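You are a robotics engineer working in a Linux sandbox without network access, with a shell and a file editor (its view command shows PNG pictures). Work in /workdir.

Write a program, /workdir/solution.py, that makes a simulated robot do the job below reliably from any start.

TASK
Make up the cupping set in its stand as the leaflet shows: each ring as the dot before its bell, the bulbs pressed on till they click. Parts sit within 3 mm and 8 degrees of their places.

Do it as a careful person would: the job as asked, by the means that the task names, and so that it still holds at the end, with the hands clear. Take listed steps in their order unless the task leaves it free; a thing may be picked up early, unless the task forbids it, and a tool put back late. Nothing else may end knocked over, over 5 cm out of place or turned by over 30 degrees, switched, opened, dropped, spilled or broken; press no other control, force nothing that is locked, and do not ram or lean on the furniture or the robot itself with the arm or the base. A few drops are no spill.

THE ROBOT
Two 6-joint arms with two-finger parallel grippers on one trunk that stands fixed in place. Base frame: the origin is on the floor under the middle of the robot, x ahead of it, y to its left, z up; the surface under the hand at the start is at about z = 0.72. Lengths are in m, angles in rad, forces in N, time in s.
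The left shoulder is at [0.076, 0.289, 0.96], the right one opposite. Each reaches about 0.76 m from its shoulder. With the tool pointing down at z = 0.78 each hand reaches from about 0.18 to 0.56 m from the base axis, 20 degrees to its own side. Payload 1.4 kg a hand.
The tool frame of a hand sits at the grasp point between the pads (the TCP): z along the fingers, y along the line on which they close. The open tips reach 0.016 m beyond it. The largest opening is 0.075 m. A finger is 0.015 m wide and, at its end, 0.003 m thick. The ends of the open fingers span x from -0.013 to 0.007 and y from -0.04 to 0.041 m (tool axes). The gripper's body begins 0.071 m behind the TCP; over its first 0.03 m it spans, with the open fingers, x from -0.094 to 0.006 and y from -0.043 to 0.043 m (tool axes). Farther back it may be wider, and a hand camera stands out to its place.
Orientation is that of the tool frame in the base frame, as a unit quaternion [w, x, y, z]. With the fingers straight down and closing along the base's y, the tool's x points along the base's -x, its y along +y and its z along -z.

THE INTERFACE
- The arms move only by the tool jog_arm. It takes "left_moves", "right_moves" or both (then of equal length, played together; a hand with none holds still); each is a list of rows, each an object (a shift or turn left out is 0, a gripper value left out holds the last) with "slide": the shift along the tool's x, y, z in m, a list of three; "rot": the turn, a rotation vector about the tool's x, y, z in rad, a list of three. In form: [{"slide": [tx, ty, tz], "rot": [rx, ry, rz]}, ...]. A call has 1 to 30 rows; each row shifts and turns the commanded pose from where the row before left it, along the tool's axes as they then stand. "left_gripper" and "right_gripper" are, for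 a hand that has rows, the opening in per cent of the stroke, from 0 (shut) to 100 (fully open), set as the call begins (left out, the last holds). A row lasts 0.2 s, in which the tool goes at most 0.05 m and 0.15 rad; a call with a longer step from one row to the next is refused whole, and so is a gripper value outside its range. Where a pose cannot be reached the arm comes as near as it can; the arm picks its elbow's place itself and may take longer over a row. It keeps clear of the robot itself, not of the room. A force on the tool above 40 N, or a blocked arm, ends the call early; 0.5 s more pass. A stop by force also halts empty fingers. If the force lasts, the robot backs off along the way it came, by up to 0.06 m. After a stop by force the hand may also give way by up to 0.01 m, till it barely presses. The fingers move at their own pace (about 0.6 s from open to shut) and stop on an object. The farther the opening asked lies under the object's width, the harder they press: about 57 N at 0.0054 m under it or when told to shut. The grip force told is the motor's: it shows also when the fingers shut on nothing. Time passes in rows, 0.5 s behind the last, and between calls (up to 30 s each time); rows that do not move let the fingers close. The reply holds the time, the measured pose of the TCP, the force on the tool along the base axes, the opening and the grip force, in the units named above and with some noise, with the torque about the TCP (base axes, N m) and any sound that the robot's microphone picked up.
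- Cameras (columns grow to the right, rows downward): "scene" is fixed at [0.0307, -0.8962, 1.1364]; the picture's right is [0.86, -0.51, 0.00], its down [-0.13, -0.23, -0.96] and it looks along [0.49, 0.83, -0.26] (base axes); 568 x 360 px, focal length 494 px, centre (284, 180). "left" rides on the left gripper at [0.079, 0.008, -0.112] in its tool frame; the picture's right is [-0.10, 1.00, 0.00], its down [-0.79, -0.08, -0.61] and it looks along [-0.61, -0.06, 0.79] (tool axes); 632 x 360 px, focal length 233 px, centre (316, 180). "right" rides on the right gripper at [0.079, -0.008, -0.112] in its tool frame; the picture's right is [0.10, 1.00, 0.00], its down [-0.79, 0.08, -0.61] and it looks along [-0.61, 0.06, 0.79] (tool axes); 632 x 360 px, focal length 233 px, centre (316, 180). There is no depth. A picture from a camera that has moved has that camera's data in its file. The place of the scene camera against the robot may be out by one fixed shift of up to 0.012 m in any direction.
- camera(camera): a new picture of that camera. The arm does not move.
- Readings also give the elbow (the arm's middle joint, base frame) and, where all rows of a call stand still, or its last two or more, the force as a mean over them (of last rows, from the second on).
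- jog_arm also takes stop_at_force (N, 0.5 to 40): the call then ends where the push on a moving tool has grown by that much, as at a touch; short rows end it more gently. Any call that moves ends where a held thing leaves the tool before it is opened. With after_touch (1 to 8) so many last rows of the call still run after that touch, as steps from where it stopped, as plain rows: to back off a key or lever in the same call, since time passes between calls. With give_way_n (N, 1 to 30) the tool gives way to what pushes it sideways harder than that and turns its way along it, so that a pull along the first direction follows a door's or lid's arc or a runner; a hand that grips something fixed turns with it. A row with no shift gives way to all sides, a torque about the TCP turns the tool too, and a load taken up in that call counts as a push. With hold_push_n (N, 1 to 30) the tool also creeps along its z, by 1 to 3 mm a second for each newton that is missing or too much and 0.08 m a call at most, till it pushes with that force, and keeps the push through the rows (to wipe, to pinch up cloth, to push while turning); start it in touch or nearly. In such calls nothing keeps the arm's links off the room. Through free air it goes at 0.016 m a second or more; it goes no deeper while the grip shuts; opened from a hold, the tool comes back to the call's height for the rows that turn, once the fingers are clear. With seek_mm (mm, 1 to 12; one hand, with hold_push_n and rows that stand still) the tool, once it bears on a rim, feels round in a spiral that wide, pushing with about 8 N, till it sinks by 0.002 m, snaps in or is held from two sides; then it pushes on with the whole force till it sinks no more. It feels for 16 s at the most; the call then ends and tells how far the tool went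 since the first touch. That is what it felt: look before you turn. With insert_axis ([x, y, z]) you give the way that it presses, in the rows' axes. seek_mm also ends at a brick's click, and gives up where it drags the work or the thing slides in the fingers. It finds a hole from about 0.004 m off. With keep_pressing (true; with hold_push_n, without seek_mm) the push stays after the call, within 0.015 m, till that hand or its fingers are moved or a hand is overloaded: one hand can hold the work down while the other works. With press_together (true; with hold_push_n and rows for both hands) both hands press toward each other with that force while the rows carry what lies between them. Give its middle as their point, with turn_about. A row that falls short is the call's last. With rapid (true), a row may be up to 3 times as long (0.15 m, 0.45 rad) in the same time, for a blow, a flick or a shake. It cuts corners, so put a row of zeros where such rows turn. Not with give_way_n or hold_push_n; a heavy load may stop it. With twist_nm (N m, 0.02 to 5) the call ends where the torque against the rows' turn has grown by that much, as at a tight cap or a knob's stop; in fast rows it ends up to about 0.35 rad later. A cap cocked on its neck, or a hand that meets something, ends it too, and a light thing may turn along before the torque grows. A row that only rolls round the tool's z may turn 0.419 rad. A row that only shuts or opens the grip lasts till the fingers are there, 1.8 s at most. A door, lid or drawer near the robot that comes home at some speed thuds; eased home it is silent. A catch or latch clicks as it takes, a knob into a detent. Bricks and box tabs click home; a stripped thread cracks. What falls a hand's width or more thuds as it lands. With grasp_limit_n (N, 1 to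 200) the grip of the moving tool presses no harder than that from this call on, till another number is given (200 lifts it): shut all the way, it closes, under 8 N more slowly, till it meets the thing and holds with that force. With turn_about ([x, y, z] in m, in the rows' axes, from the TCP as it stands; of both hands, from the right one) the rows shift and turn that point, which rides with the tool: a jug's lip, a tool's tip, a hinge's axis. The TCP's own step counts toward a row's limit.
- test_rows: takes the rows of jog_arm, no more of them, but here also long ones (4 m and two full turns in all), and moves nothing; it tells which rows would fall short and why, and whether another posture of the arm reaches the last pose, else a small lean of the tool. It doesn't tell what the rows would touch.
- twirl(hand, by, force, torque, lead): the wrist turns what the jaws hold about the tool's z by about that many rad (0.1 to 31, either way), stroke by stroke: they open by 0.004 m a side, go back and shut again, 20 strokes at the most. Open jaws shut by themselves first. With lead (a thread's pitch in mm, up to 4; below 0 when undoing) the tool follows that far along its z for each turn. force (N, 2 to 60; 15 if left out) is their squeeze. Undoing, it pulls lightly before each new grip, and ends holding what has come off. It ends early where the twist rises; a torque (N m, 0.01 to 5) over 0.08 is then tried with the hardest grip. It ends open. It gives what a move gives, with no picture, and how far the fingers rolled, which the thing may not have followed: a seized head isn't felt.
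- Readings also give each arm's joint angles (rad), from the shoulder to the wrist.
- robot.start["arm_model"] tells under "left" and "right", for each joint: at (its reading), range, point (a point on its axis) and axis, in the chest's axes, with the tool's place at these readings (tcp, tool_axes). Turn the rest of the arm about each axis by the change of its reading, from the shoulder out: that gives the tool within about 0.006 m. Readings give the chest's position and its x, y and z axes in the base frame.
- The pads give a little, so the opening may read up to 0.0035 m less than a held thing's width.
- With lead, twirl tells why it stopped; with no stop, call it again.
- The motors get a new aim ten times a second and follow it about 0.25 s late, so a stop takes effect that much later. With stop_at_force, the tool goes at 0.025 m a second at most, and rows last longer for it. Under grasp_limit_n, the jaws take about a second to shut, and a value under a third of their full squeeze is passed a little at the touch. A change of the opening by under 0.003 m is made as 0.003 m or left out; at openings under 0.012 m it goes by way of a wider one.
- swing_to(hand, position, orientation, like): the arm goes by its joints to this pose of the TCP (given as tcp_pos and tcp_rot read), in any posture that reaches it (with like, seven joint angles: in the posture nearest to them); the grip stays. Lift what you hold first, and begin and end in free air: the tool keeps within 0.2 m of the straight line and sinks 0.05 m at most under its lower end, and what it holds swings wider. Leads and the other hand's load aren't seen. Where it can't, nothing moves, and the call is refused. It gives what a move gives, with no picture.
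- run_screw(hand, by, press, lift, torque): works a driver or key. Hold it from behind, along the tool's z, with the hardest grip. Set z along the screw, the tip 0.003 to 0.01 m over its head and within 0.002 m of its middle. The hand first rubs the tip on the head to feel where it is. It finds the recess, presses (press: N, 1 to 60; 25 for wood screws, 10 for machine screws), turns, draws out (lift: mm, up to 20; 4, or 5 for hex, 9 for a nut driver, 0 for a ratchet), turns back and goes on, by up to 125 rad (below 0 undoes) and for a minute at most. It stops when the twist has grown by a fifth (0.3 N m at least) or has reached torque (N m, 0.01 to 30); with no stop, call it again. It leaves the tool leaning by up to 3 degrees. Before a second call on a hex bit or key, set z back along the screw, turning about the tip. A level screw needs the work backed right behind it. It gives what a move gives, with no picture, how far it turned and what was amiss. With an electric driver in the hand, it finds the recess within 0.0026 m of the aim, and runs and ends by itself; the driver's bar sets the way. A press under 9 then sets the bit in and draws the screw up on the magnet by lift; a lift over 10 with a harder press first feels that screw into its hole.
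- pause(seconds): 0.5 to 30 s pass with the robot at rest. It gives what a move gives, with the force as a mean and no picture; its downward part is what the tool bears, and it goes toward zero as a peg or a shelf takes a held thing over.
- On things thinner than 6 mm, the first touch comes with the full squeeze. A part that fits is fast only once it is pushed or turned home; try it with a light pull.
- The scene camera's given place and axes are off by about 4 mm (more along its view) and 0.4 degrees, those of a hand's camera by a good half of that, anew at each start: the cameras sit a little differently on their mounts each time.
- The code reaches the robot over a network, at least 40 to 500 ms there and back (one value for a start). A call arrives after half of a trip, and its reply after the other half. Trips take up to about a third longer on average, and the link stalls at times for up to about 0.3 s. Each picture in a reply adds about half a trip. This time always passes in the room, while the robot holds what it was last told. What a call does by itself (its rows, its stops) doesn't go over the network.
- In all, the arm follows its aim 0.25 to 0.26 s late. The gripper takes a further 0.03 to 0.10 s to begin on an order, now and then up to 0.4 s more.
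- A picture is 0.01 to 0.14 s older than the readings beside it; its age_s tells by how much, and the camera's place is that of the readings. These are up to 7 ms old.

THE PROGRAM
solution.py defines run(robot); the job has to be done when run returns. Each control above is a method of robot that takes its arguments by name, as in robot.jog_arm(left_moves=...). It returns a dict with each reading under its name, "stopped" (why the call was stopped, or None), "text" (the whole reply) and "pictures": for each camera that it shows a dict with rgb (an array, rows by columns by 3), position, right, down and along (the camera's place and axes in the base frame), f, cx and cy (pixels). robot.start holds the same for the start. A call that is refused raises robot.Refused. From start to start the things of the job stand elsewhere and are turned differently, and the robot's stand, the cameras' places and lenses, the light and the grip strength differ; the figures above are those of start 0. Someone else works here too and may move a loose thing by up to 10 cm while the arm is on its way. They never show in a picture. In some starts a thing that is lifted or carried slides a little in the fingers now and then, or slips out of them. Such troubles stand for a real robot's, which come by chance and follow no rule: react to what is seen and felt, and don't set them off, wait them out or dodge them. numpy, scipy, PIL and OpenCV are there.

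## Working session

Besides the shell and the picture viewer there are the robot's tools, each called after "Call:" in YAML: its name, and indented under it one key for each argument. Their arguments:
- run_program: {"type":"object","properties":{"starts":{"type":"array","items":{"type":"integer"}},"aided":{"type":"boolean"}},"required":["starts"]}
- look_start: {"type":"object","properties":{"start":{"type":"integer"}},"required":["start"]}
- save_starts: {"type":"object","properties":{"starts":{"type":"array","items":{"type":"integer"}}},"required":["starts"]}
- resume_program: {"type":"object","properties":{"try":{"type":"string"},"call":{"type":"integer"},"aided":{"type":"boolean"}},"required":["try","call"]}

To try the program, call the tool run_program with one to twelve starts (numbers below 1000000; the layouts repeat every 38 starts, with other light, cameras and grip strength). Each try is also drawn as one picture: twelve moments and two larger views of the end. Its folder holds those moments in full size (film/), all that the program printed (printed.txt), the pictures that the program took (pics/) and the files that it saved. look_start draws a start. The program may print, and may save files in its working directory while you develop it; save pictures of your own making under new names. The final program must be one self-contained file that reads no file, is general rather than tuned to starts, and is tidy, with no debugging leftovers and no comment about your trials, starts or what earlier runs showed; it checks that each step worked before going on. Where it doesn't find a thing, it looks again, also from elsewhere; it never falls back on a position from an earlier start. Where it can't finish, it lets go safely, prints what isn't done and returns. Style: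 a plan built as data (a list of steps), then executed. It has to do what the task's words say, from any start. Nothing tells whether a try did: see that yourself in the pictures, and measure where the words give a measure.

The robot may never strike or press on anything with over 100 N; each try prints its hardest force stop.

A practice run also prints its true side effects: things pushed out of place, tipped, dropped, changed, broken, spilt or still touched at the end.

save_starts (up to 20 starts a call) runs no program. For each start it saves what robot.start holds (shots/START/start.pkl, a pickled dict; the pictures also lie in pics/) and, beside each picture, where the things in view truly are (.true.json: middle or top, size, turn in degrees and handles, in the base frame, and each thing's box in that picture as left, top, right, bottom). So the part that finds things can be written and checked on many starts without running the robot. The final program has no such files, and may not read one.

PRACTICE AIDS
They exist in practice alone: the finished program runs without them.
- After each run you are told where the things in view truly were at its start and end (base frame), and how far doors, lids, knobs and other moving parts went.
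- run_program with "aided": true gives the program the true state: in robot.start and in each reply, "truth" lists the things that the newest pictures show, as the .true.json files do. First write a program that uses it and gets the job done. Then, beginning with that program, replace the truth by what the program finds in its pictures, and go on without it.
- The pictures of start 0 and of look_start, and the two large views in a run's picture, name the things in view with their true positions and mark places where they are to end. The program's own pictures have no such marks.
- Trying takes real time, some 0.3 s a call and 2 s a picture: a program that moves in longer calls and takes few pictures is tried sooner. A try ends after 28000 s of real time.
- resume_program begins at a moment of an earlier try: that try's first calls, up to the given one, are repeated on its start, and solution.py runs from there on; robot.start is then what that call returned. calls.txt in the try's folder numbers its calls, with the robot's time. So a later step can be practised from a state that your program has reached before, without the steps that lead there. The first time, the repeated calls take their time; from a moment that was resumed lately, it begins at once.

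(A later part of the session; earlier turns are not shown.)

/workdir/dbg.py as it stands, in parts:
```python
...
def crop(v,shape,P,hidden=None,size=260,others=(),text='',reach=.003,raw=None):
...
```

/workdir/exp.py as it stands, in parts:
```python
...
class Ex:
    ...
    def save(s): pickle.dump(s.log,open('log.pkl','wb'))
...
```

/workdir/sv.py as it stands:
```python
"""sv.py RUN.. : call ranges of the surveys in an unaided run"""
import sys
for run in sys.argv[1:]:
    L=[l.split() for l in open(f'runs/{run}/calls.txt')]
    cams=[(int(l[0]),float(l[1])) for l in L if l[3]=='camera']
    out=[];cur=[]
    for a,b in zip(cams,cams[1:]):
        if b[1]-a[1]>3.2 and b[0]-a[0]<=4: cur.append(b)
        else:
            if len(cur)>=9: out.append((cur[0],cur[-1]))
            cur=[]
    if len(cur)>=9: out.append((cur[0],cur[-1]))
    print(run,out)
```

```bash
cd /workdir && cat > z8.py <<'EOF'
"""z8.py cols scale RUN:from-to[,from-to].. : crops at the fingers for several ranges"""
import sys,glob
from PIL import Image, ImageDraw
cols=int(sys.argv[1]);s=float(sys.argv[2]);sel=[]
for arg in sys.argv[3:]:
    run,rs=arg.split(':')
    calls=[int(l.split()[0]) for l in open(f'runs/{run}/calls.txt') if 'camera' in l]
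    pics=sorted([p for p in glob.glob(f'runs/{run}/pics/*.png') if '/000_' not in p],key=lambda p:int(p.split('/')[-1].split('_')[0]))
    for r in rs.split(','):
        a,b=map(int,r.split('-'));sel+=[(run[-3:]+' '+str(c),p) for c,p in zip(calls,pics) if a<=c<=b]
w,h=int(130*s),int(140*s)
W=Image.new('RGB',(w*cols,h*((len(sel)+cols-1)//cols)))
for k,(c,p) in enumerate(sel):
    t=Image.open(p).convert('RGB').crop((252,55,382,195)).resize((w,h),Image.LANCZOS)
    ImageDraw.Draw(t).text((4,4),c,fill=(255,0,0)); W.paste(t,(w*(k%cols),h*(k//cols)))
W.save('tmp/a.png'); print(len(sel))
EOF
python z8.py 7 1.5 037_start145:436-450,484-495,529-542,577-590,622-640
```

```text
9
```

View /workdir/tmp/a.png

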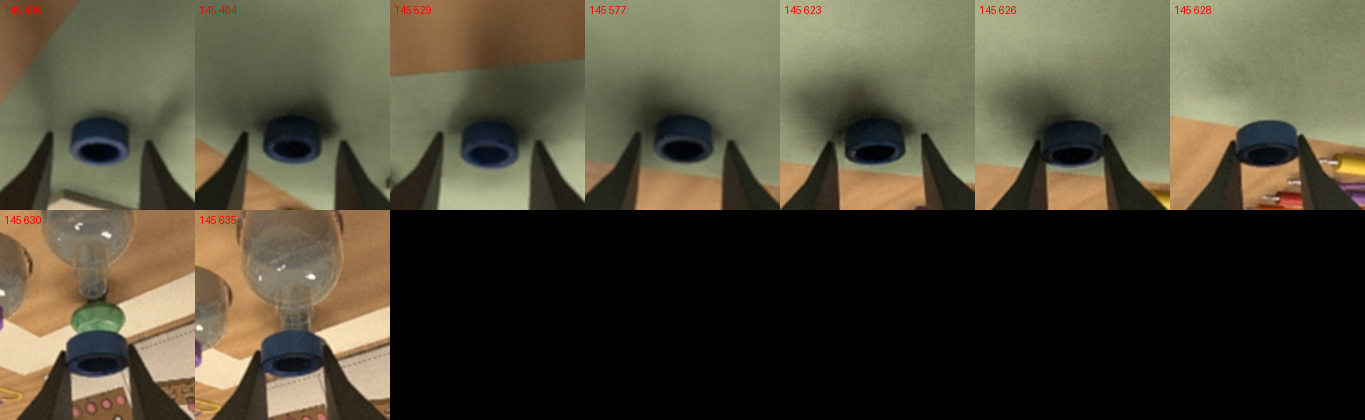

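```bash
cd /workdir && ls && cmp solution.py final_037.py && wc solution.py && cat z1.py && python z1.py 037 142 143 144 145
```

```text
__pycache__
ba.py
build.py
c1.py
c2.py
c3.py
c4.py
c5.py
c6.py
c7.py
dbg.py
dev.py
e19.py
e20.py
e22.py
e24.py
e27.py
e30.py
e31.py
e32.py
e33.py
e40.py
e41.py
e42.py
ed.py
exp.py
final.py
final_029.py
final_031.py
final_033.py
final_036.py
final_037.py
fing.py
g1.py
g2.py
g3.py
g4.py
g5.py
g6.py
g7.py
h1.py
h10.py
h11.py
h12.py
h13.py
h13b.py
h2.py
h3.py
h4.py
h5.py
h6.py
h7.py
h8.py
h9.py
k1.py
k2.py
kin.py
kin0.py
l1.py
l2.py
l3.py
lay.py
lint.py
lw.py
main.py
mont.py
p0.py
p1.py
p2.py
pics
plot.py
pm.py
r1.py
r2.py
r3.py
replay.py
rp.py
runs
s1.py
s2.py
s3.py
s4.py
shots
sim.py
solution.py
solution_wrapper.py
src
src_013
src_020
src_021
src_023
src_025
src_026
src_028
src_030
src_031
src_032
src_033
src_034
src_036
src_037
start0
sv.py
t1.py
t10.py
t11.py
t12.py
t13.py
t14.py
t15.py
t16.py
t17.py
t17b.py
t18.py
t2.py
t3.py
t4.py
t5.py
t6.py
t7.py
t8.py
t9.py
tmp
tr.py
trk0.py
up.py
v.py
w1.py
y1.py
y10.py
y11.py
y12.py
y13.py
y14.py
y15.py
y16.py
y17.py
y18.py
y19.py
y2.py
y20.py
y21.py
y22.py
y22b.py
y23.py
y23b.py
y24.py
y25.py
y26.py
y27.py
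y3.py
y4.py
y5.py
y6.py
y7.py
y7b.py
y8.py
y9.py
z1.py
z2.py
z3.py
z4.py
z5.py
z6.py
z7.py
z8.py
  2150  13719 106543 solution.py
import sys,glob,json,os
import numpy as np, cv2
from PIL import Image, ImageDraw
run=sys.argv[1]; starts=sys.argv[2:]
tiles=[]
for s in starts:
    fs=sorted(glob.glob(f'runs/{run}_start{s}/pics/*.png'), key=lambda f:int(os.path.basename(f).split('_')[0]))[-2:]
    for f in fs:
        im=np.array(Image.open(f).convert('RGB')).astype(float)
        r,g,b=im[...,0]+5,im[...,1]+5,im[...,2]+5
        m=((np.log(r/g)>.3)&(np.log(g/b)<.12)&(r>90)).astype(np.uint8)
        m=cv2.morphologyEx(m,cv2.MORPH_OPEN,np.ones((9,9),np.uint8))
        ys,xs=np.nonzero(m)
        cx,cy=(np.median(xs),np.median(ys)) if len(xs) else (316,120)
        x0=int(np.clip(cx-150,0,632-300)); y0=int(np.clip(cy-110,0,360-170))
        t=Image.open(f).convert('RGB').crop((x0,y0,x0+300,y0+170)).resize((660,374),Image.LANCZOS)
        ImageDraw.Draw(t).text((4,4),s+' '+os.path.basename(f),fill=(255,0,0))
        tiles.append(t)
W=Image.new('RGB',(1320,374*((len(tiles)+1)//2)))
for k,t in enumerate(tiles): W.paste(t,(660*(k%2),374*(k//2)))
W.save('tmp/a.png')
```

View /workdir/tmp/a.png

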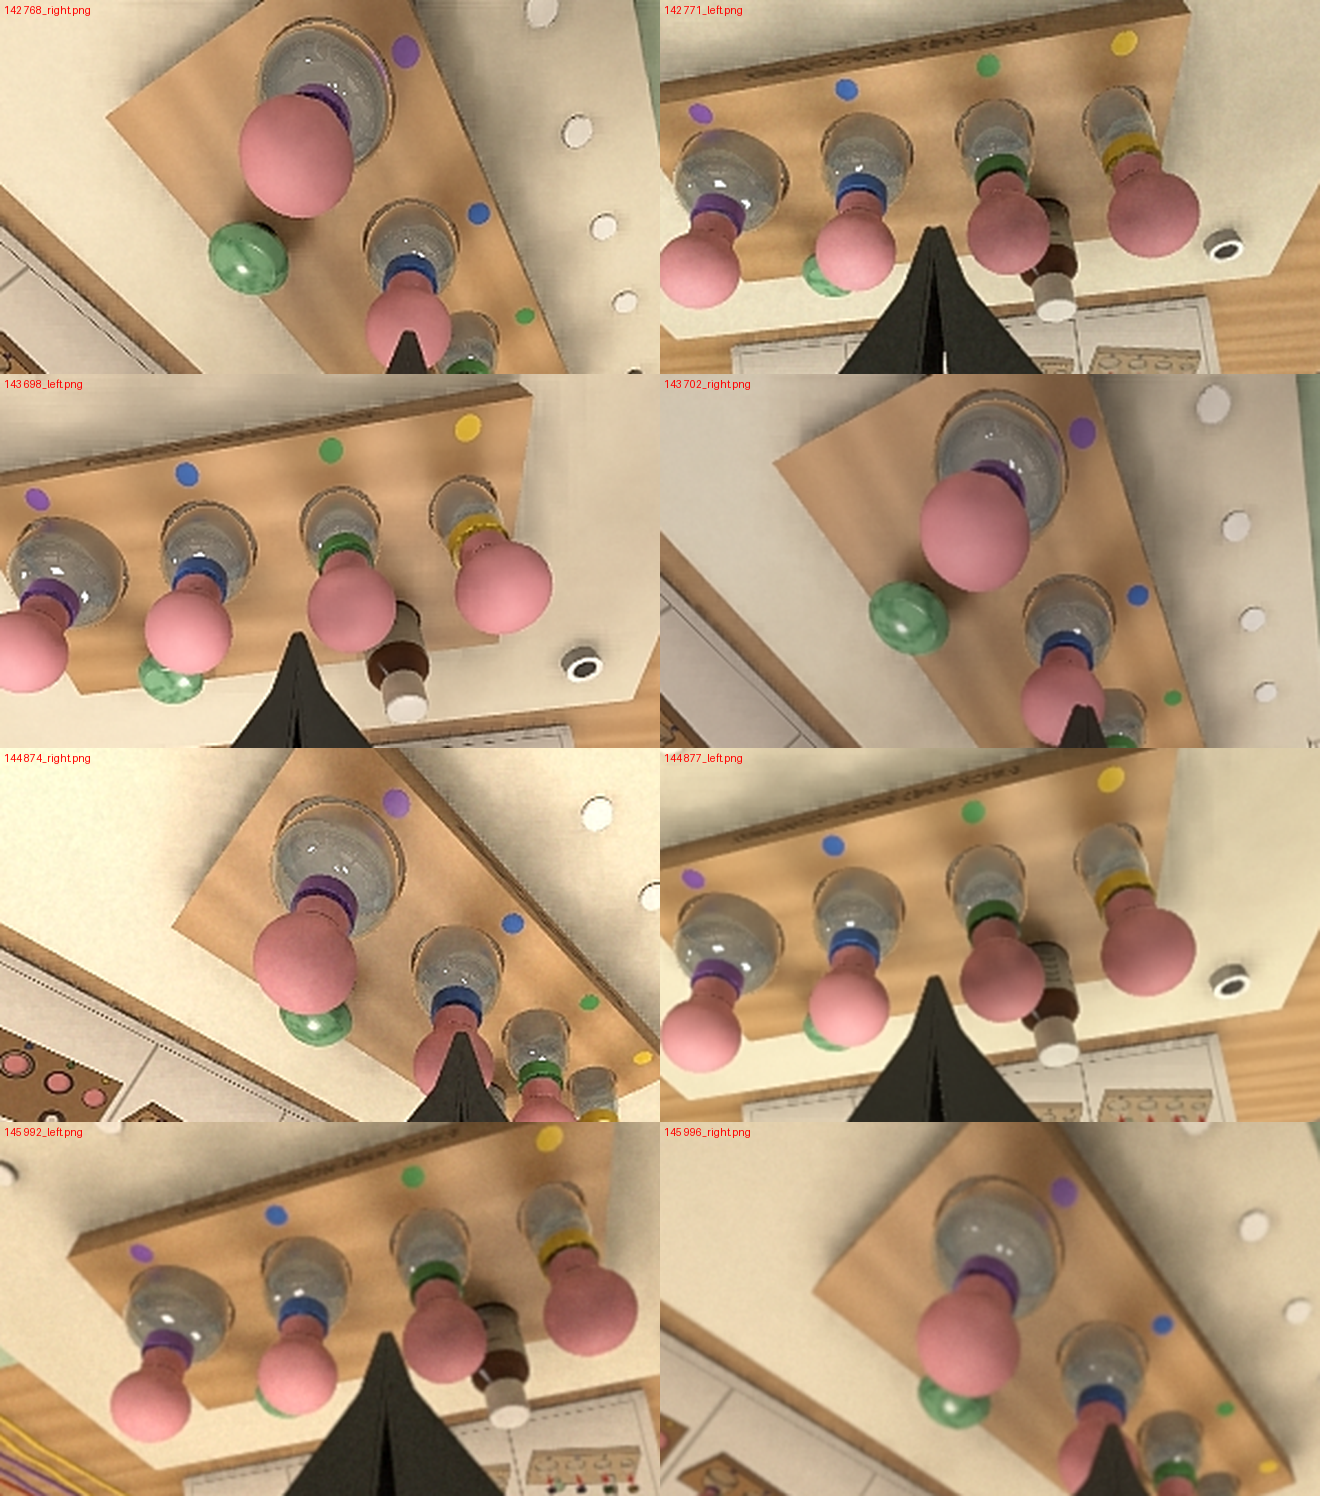

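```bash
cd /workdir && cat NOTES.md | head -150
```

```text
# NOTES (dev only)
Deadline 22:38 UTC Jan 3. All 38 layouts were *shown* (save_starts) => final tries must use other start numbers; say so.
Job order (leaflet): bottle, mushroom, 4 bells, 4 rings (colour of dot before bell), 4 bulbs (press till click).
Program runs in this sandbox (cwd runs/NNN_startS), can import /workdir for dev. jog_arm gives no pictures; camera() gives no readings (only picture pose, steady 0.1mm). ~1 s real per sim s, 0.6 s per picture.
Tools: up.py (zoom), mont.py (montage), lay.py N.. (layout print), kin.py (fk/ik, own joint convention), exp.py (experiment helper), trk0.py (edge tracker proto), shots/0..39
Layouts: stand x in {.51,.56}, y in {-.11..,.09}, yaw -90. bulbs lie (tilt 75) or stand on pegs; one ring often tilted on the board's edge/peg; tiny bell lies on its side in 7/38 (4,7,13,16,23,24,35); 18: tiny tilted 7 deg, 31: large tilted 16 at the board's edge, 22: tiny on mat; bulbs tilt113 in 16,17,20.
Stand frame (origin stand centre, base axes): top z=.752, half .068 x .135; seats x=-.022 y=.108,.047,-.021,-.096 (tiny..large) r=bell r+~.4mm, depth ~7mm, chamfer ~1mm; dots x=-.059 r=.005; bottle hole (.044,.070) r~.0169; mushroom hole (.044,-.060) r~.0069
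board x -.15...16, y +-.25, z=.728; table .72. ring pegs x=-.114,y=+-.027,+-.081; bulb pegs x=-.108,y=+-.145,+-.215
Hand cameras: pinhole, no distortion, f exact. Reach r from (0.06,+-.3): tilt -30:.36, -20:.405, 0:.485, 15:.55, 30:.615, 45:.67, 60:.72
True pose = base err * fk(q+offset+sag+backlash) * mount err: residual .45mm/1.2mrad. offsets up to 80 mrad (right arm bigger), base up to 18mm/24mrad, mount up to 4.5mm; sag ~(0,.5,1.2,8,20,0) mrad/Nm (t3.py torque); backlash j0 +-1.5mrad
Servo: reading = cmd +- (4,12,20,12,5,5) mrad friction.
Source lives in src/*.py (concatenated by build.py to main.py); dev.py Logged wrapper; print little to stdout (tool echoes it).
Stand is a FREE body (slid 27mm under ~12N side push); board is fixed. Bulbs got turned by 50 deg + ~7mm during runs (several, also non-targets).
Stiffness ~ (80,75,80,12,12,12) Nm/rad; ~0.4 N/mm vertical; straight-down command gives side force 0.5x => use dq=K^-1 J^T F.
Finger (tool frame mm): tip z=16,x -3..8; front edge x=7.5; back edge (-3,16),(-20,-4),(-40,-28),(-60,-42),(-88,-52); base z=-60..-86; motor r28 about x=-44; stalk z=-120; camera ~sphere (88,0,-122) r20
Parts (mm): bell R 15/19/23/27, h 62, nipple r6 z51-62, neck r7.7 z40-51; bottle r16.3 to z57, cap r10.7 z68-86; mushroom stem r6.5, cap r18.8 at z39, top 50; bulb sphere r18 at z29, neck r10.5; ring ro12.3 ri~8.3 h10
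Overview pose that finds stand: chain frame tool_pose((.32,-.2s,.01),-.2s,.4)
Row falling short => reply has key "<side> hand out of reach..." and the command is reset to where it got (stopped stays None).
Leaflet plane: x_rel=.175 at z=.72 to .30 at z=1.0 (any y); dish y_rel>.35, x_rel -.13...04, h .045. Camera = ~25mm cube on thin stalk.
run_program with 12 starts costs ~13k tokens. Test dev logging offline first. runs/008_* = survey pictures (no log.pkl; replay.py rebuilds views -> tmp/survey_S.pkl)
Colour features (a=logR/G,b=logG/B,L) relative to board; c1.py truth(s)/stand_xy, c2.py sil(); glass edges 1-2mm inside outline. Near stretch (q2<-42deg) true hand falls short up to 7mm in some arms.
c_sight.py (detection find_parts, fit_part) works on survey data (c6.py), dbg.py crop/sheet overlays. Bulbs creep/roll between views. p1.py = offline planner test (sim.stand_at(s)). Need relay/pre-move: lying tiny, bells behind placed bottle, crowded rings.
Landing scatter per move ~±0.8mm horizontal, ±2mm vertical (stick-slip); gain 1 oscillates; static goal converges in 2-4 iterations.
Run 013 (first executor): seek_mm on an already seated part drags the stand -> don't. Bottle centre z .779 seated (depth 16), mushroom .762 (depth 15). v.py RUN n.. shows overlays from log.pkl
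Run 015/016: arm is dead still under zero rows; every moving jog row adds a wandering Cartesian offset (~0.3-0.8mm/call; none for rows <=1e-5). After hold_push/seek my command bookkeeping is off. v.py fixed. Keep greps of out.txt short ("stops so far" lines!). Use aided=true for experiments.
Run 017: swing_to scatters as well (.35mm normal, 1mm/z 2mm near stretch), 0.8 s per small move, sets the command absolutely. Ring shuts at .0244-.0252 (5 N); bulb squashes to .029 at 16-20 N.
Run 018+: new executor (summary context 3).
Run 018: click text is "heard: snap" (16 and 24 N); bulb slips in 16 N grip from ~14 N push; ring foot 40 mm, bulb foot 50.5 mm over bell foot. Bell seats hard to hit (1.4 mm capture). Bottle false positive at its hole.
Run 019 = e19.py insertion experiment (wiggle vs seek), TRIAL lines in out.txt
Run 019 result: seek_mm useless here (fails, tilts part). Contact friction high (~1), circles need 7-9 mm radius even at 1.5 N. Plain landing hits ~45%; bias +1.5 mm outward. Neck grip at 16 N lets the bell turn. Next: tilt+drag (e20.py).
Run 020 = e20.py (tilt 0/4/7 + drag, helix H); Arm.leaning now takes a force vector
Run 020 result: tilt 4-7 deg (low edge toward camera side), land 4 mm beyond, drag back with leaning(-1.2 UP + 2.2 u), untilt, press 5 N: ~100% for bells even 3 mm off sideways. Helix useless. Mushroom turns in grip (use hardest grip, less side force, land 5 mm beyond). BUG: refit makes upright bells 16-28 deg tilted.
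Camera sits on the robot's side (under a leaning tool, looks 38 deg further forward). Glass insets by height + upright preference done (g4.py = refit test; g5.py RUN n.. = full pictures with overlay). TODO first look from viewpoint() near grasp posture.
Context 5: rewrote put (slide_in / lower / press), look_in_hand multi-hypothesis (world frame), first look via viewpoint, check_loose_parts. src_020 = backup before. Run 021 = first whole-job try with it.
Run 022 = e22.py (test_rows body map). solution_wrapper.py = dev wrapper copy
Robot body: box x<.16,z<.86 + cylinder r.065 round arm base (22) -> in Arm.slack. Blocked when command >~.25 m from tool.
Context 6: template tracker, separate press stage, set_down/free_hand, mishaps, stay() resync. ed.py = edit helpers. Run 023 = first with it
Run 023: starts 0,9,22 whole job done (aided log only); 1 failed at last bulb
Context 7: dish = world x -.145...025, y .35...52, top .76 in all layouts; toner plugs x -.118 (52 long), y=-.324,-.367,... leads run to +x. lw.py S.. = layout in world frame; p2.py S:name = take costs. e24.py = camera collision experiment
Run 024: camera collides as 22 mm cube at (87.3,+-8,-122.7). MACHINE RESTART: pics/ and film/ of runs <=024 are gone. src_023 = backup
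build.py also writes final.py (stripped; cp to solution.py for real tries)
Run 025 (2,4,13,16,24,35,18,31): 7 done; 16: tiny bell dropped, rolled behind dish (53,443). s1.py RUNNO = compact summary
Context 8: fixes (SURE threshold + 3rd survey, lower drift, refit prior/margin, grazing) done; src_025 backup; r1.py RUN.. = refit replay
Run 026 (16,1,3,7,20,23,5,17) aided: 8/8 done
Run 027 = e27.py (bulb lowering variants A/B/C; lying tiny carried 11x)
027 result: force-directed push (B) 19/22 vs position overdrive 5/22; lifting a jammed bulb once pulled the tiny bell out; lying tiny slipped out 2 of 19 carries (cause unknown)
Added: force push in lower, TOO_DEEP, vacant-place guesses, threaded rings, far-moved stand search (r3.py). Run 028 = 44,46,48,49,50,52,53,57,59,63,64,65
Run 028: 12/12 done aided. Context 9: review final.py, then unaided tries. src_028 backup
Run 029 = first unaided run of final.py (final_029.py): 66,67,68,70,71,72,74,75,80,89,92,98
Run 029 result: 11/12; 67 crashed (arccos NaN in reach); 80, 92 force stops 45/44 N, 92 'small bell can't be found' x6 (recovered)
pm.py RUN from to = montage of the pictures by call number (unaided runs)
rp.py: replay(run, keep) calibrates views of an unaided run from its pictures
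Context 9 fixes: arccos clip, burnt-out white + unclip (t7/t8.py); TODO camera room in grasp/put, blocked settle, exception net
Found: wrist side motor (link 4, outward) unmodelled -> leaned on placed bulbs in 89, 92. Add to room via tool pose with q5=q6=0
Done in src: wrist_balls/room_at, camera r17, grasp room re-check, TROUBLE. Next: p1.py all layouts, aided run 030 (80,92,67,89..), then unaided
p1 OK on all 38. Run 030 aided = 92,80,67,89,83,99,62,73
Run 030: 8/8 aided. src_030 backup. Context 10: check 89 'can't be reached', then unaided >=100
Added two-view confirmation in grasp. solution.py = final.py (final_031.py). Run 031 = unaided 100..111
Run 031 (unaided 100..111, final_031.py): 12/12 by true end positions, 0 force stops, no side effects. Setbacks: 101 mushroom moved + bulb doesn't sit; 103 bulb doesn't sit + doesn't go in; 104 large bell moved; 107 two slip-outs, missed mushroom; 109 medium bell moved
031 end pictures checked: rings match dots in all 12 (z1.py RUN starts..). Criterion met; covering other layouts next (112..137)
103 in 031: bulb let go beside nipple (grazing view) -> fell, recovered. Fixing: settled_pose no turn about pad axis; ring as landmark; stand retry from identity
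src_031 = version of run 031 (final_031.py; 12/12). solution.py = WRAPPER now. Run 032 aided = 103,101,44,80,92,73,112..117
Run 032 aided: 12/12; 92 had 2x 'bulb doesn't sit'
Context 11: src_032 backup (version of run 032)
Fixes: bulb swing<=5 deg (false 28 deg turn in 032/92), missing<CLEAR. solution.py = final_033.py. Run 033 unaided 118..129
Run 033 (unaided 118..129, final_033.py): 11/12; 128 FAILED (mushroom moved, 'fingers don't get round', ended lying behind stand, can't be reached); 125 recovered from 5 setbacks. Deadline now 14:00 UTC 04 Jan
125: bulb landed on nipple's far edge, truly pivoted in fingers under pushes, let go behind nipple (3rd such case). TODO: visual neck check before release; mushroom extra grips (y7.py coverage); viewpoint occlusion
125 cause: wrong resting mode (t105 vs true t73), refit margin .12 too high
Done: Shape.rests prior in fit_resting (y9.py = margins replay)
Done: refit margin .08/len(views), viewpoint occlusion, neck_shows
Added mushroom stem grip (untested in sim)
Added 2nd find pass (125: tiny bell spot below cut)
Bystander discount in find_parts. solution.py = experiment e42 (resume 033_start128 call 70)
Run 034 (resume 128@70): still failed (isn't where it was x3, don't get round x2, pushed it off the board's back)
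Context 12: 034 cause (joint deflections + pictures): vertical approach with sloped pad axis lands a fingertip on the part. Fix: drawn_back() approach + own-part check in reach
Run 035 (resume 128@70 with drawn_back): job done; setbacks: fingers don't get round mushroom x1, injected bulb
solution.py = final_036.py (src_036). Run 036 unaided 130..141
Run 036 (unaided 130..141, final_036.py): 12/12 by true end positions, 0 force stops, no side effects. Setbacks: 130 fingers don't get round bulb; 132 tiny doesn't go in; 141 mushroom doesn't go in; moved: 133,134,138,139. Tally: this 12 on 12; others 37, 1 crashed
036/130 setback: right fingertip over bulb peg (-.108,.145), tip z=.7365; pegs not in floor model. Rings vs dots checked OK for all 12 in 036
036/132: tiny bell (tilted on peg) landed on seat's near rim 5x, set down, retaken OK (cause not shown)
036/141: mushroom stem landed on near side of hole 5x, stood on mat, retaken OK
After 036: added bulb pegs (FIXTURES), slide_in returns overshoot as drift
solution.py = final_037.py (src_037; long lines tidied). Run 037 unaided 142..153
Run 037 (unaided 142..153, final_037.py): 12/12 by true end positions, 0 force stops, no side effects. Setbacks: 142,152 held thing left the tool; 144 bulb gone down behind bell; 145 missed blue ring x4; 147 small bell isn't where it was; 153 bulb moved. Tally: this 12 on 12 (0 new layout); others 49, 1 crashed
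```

```bash
cd /workdir && python z1.py 037 146 147 148 149 && cp tmp/a.png tmp/b.png && python z1.py 037 150 151 152 153 && cp tmp/a.png tmp/c.png
```

```text
(no output)
```

View /workdir/tmp/b.png

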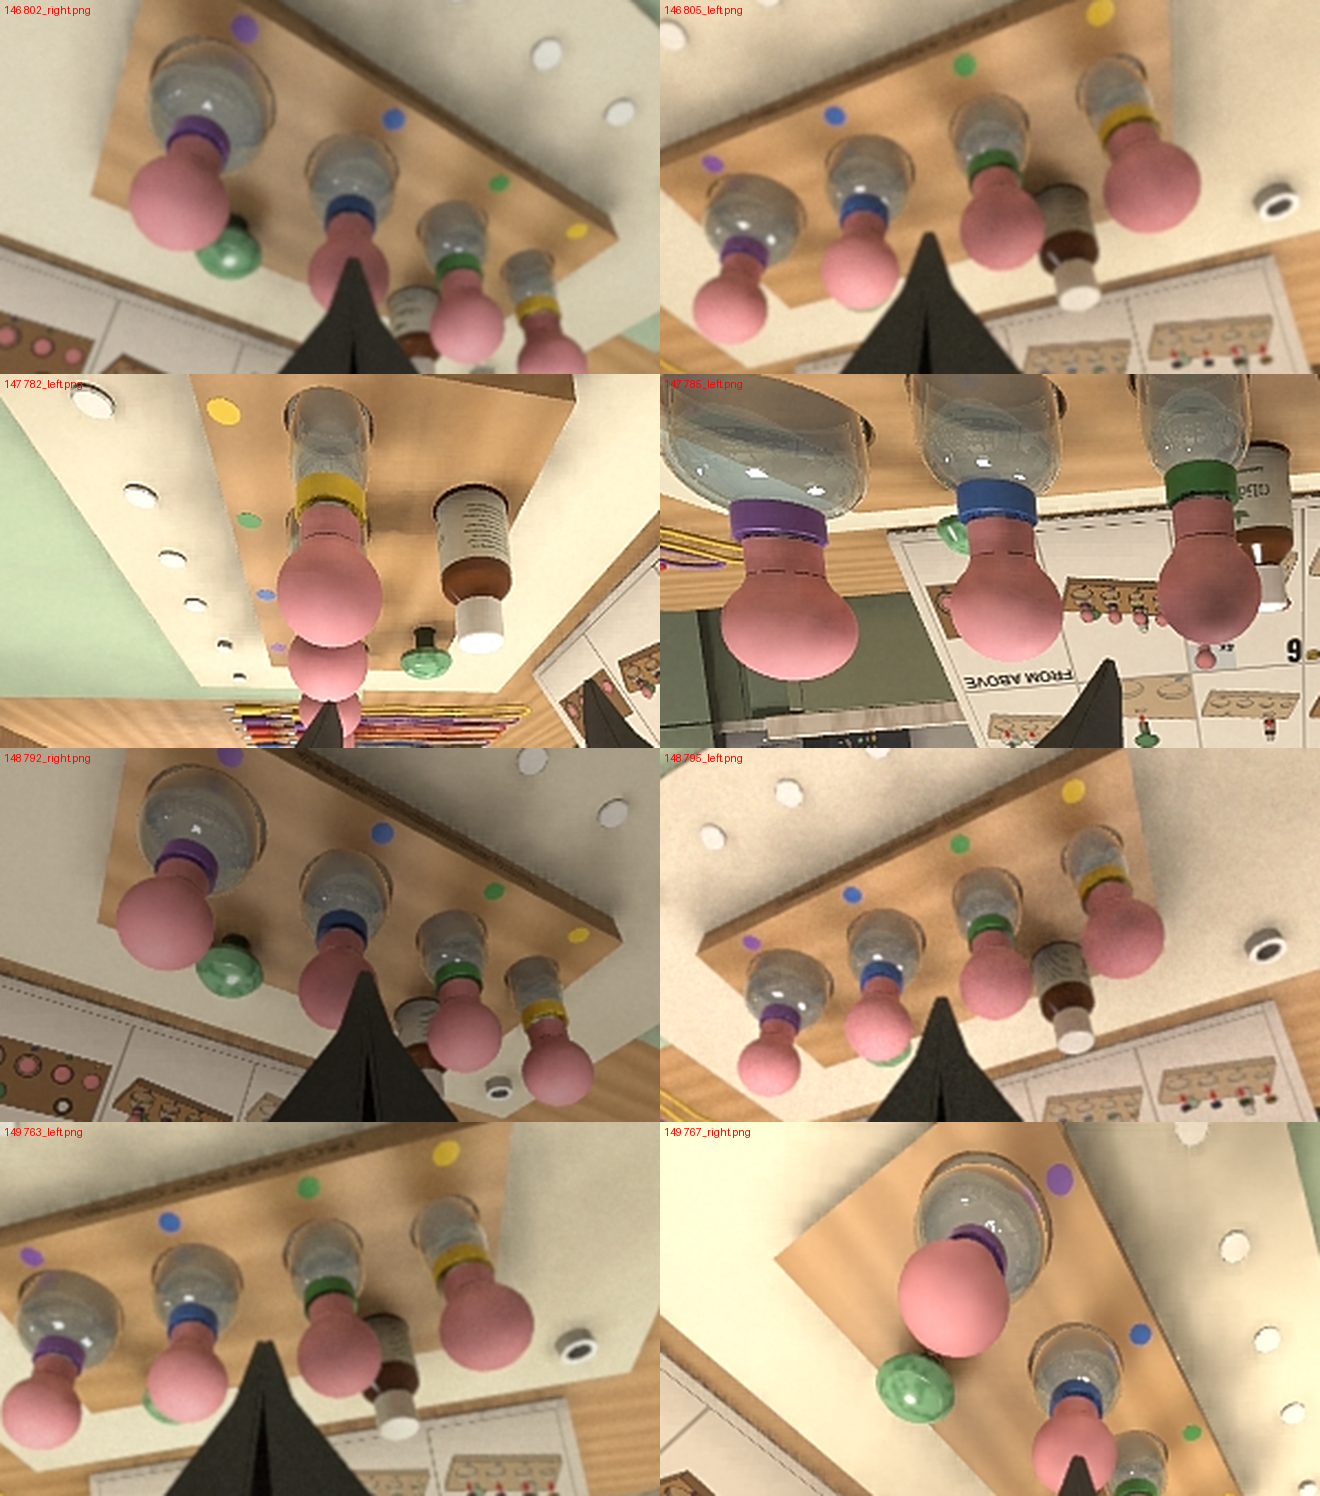

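View /workdir/tmp/c.png

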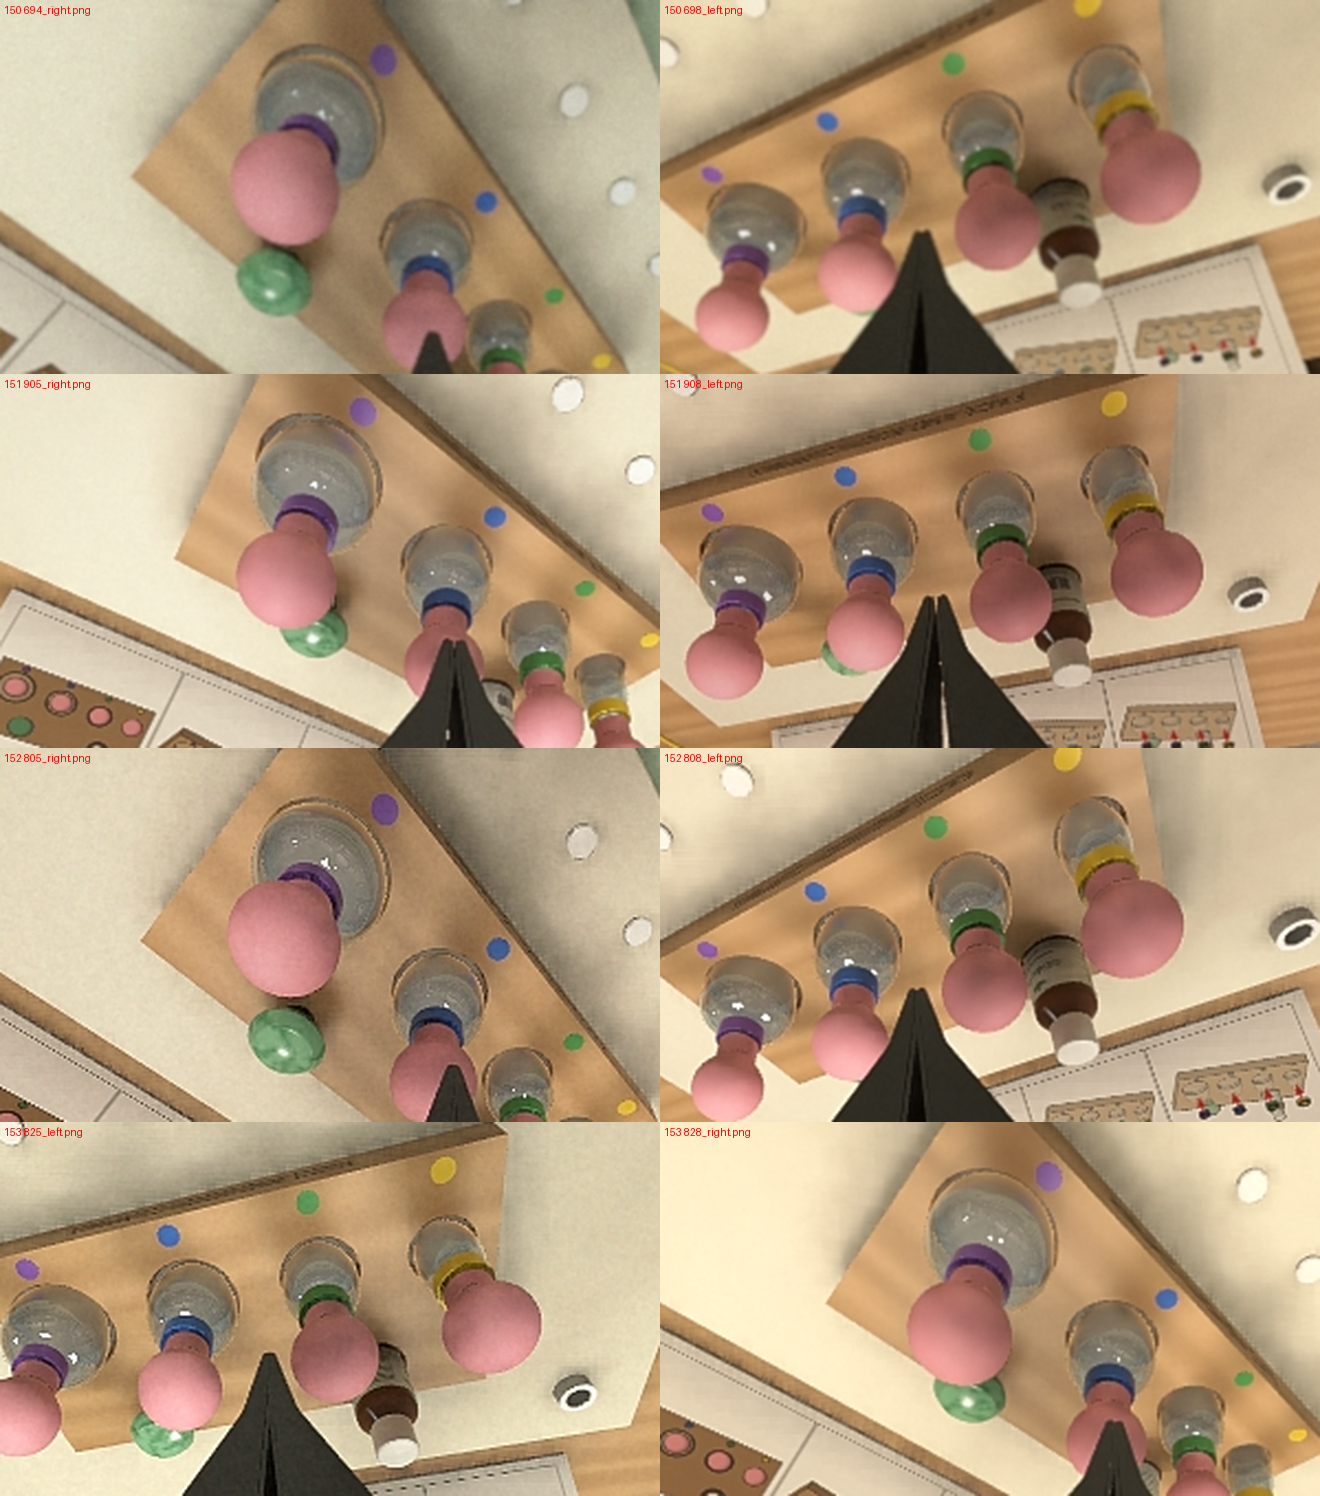

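```bash
cd /workdir && cat z8.py && for s in 142 152 144 145 147 153; do echo == $s; cat runs/037_start$s/printed.txt | cut -c1-200 | head -12; done; sed -n '385,404p' runs/037_start142/calls.txt | cut -c1-170; echo; sed -n '72,92p' runs/037_start152/calls.txt | cut -c1-170
```

```text
"""z8.py cols scale RUN:from-to[,from-to].. : crops at the fingers for several ranges"""
import sys,glob
from PIL import Image, ImageDraw
cols=int(sys.argv[1]);s=float(sys.argv[2]);sel=[]
for arg in sys.argv[3:]:
    run,rs=arg.split(':')
    calls=[int(l.split()[0]) for l in open(f'runs/{run}/calls.txt') if 'camera' in l]
    pics=sorted([p for p in glob.glob(f'runs/{run}/pics/*.png') if '/000_' not in p],key=lambda p:int(p.split('/')[-1].split('_')[0]))
    for r in rs.split(','):
        a,b=map(int,r.split('-'));sel+=[(run[-3:]+' '+str(c),p) for c,p in zip(calls,pics) if a<=c<=b]
w,h=int(130*s),int(140*s)
W=Image.new('RGB',(w*cols,h*((len(sel)+cols-1)//cols)))
for k,(c,p) in enumerate(sel):
    t=Image.open(p).convert('RGB').crop((252,55,382,195)).resize((w,h),Image.LANCZOS)
    ImageDraw.Draw(t).text((4,4),c,fill=(255,0,0)); W.paste(t,(w*(k%cols),h*(k//cols)))
W.save('tmp/a.png'); print(len(sel))
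== 142
setback: stopped in row 5 (right hand): the held thing left the tool; the commanded pose is now the measured one
== 152
setback: stopped in row 9 (left hand): the held thing left the tool; the commanded pose is now the measured one
== 144
setback: the bulb has gone down behind its bell
== 145
setback: the fingers missed the blue ring
setback: the fingers missed the blue ring
setback: the fingers missed the blue ring
setback: the fingers missed the blue ring
== 147
setback: the small bell isn't where it was
== 153
setback: the bulb has been moved
385 602.4 s camera
386 603.5 s jog_arm
387 605.1 s jog_arm
388 606.3 s jog_arm
389 606.5 s camera
390 608.0 s jog_arm
391 608.1 s camera
392 609.1 s jog_arm
393 610.5 s jog_arm
394 612.1 s jog_arm
395 612.2 s camera
396 613.6 s jog_arm
397 614.8 s jog_arm
398 616.2 s jog_arm
399 620.3 s jog_arm
400 620.4 s camera
401 625.6 s jog_arm
402 625.8 s camera
403 629.5 s jog_arm
404 629.7 s camera

72 177.0 s jog_arm
73 177.1 s camera
74 178.3 s jog_arm
75 179.3 s jog_arm
76 179.4 s camera
77 180.4 s jog_arm
78 182.4 s jog_arm
79 182.5 s camera
80 184.2 s jog_arm
81 184.3 s camera
82 187.4 s jog_arm
83 188.2 s swing_to
84 189.8 s jog_arm
85 191.4 s jog_arm
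86 192.9 s jog_arm
87 195.9 s jog_arm
88 196.0 s camera
89 200.6 s jog_arm
90 200.7 s camera
91 204.2 s jog_arm
92 204.3 s camera
```

```bash
cd /workdir && python z8.py 6 1.7 037_start142:383-402 037_start152:66-90 037_start144:556-583
```

```text
21
```

View /workdir/tmp/a.png

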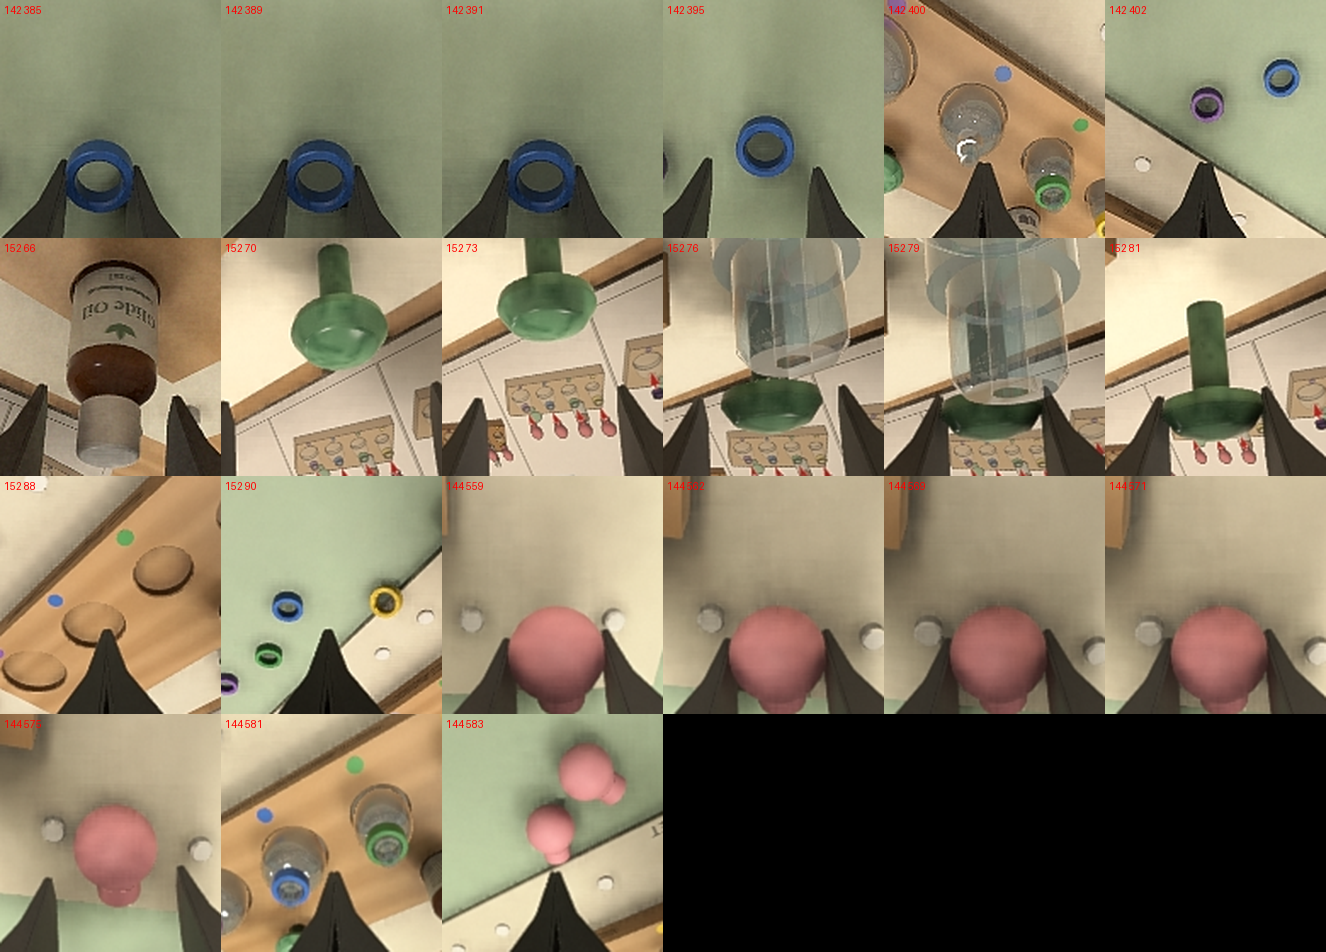

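```bash
cd /workdir && sed -n '358,386p' runs/037_start142/calls.txt | cut -c1-170 | paste - - - ; python z8.py 6 1.7 037_start142:355-386; python sv.py 037_start142 037_start152 2>/dev/null | head; ls runs/037_start142 | head -20
```

```text
358 570.9 s jog_arm	359 571.0 s camera	360 572.2 s jog_arm
361 573.1 s jog_arm	362 573.9 s jog_arm	363 574.8 s jog_arm
364 575.6 s jog_arm	365 575.7 s camera	366 577.0 s jog_arm
367 577.8 s jog_arm	368 578.6 s jog_arm	369 579.5 s jog_arm
370 580.9 s jog_arm	371 582.5 s jog_arm	372 582.7 s camera
373 584.4 s jog_arm	374 584.6 s camera	375 586.7 s jog_arm
376 587.5 s swing_to	377 589.2 s jog_arm	378 590.8 s jog_arm
379 590.9 s camera	380 598.0 s jog_arm	381 600.0 s jog_arm
382 600.1 s camera	383 601.3 s jog_arm	384 602.3 s jog_arm
385 602.4 s camera	386 603.5 s jog_arm	
8
037_start142 [((5, 13.8), (36, 116.3)), ((402, 625.8), (429, 710.2))]
037_start152 [((5, 12.3), (37, 121.5)), ((90, 200.7), (116, 293.9))]
calls.txt
film
film.png
pics
printed.txt
solution.py
```

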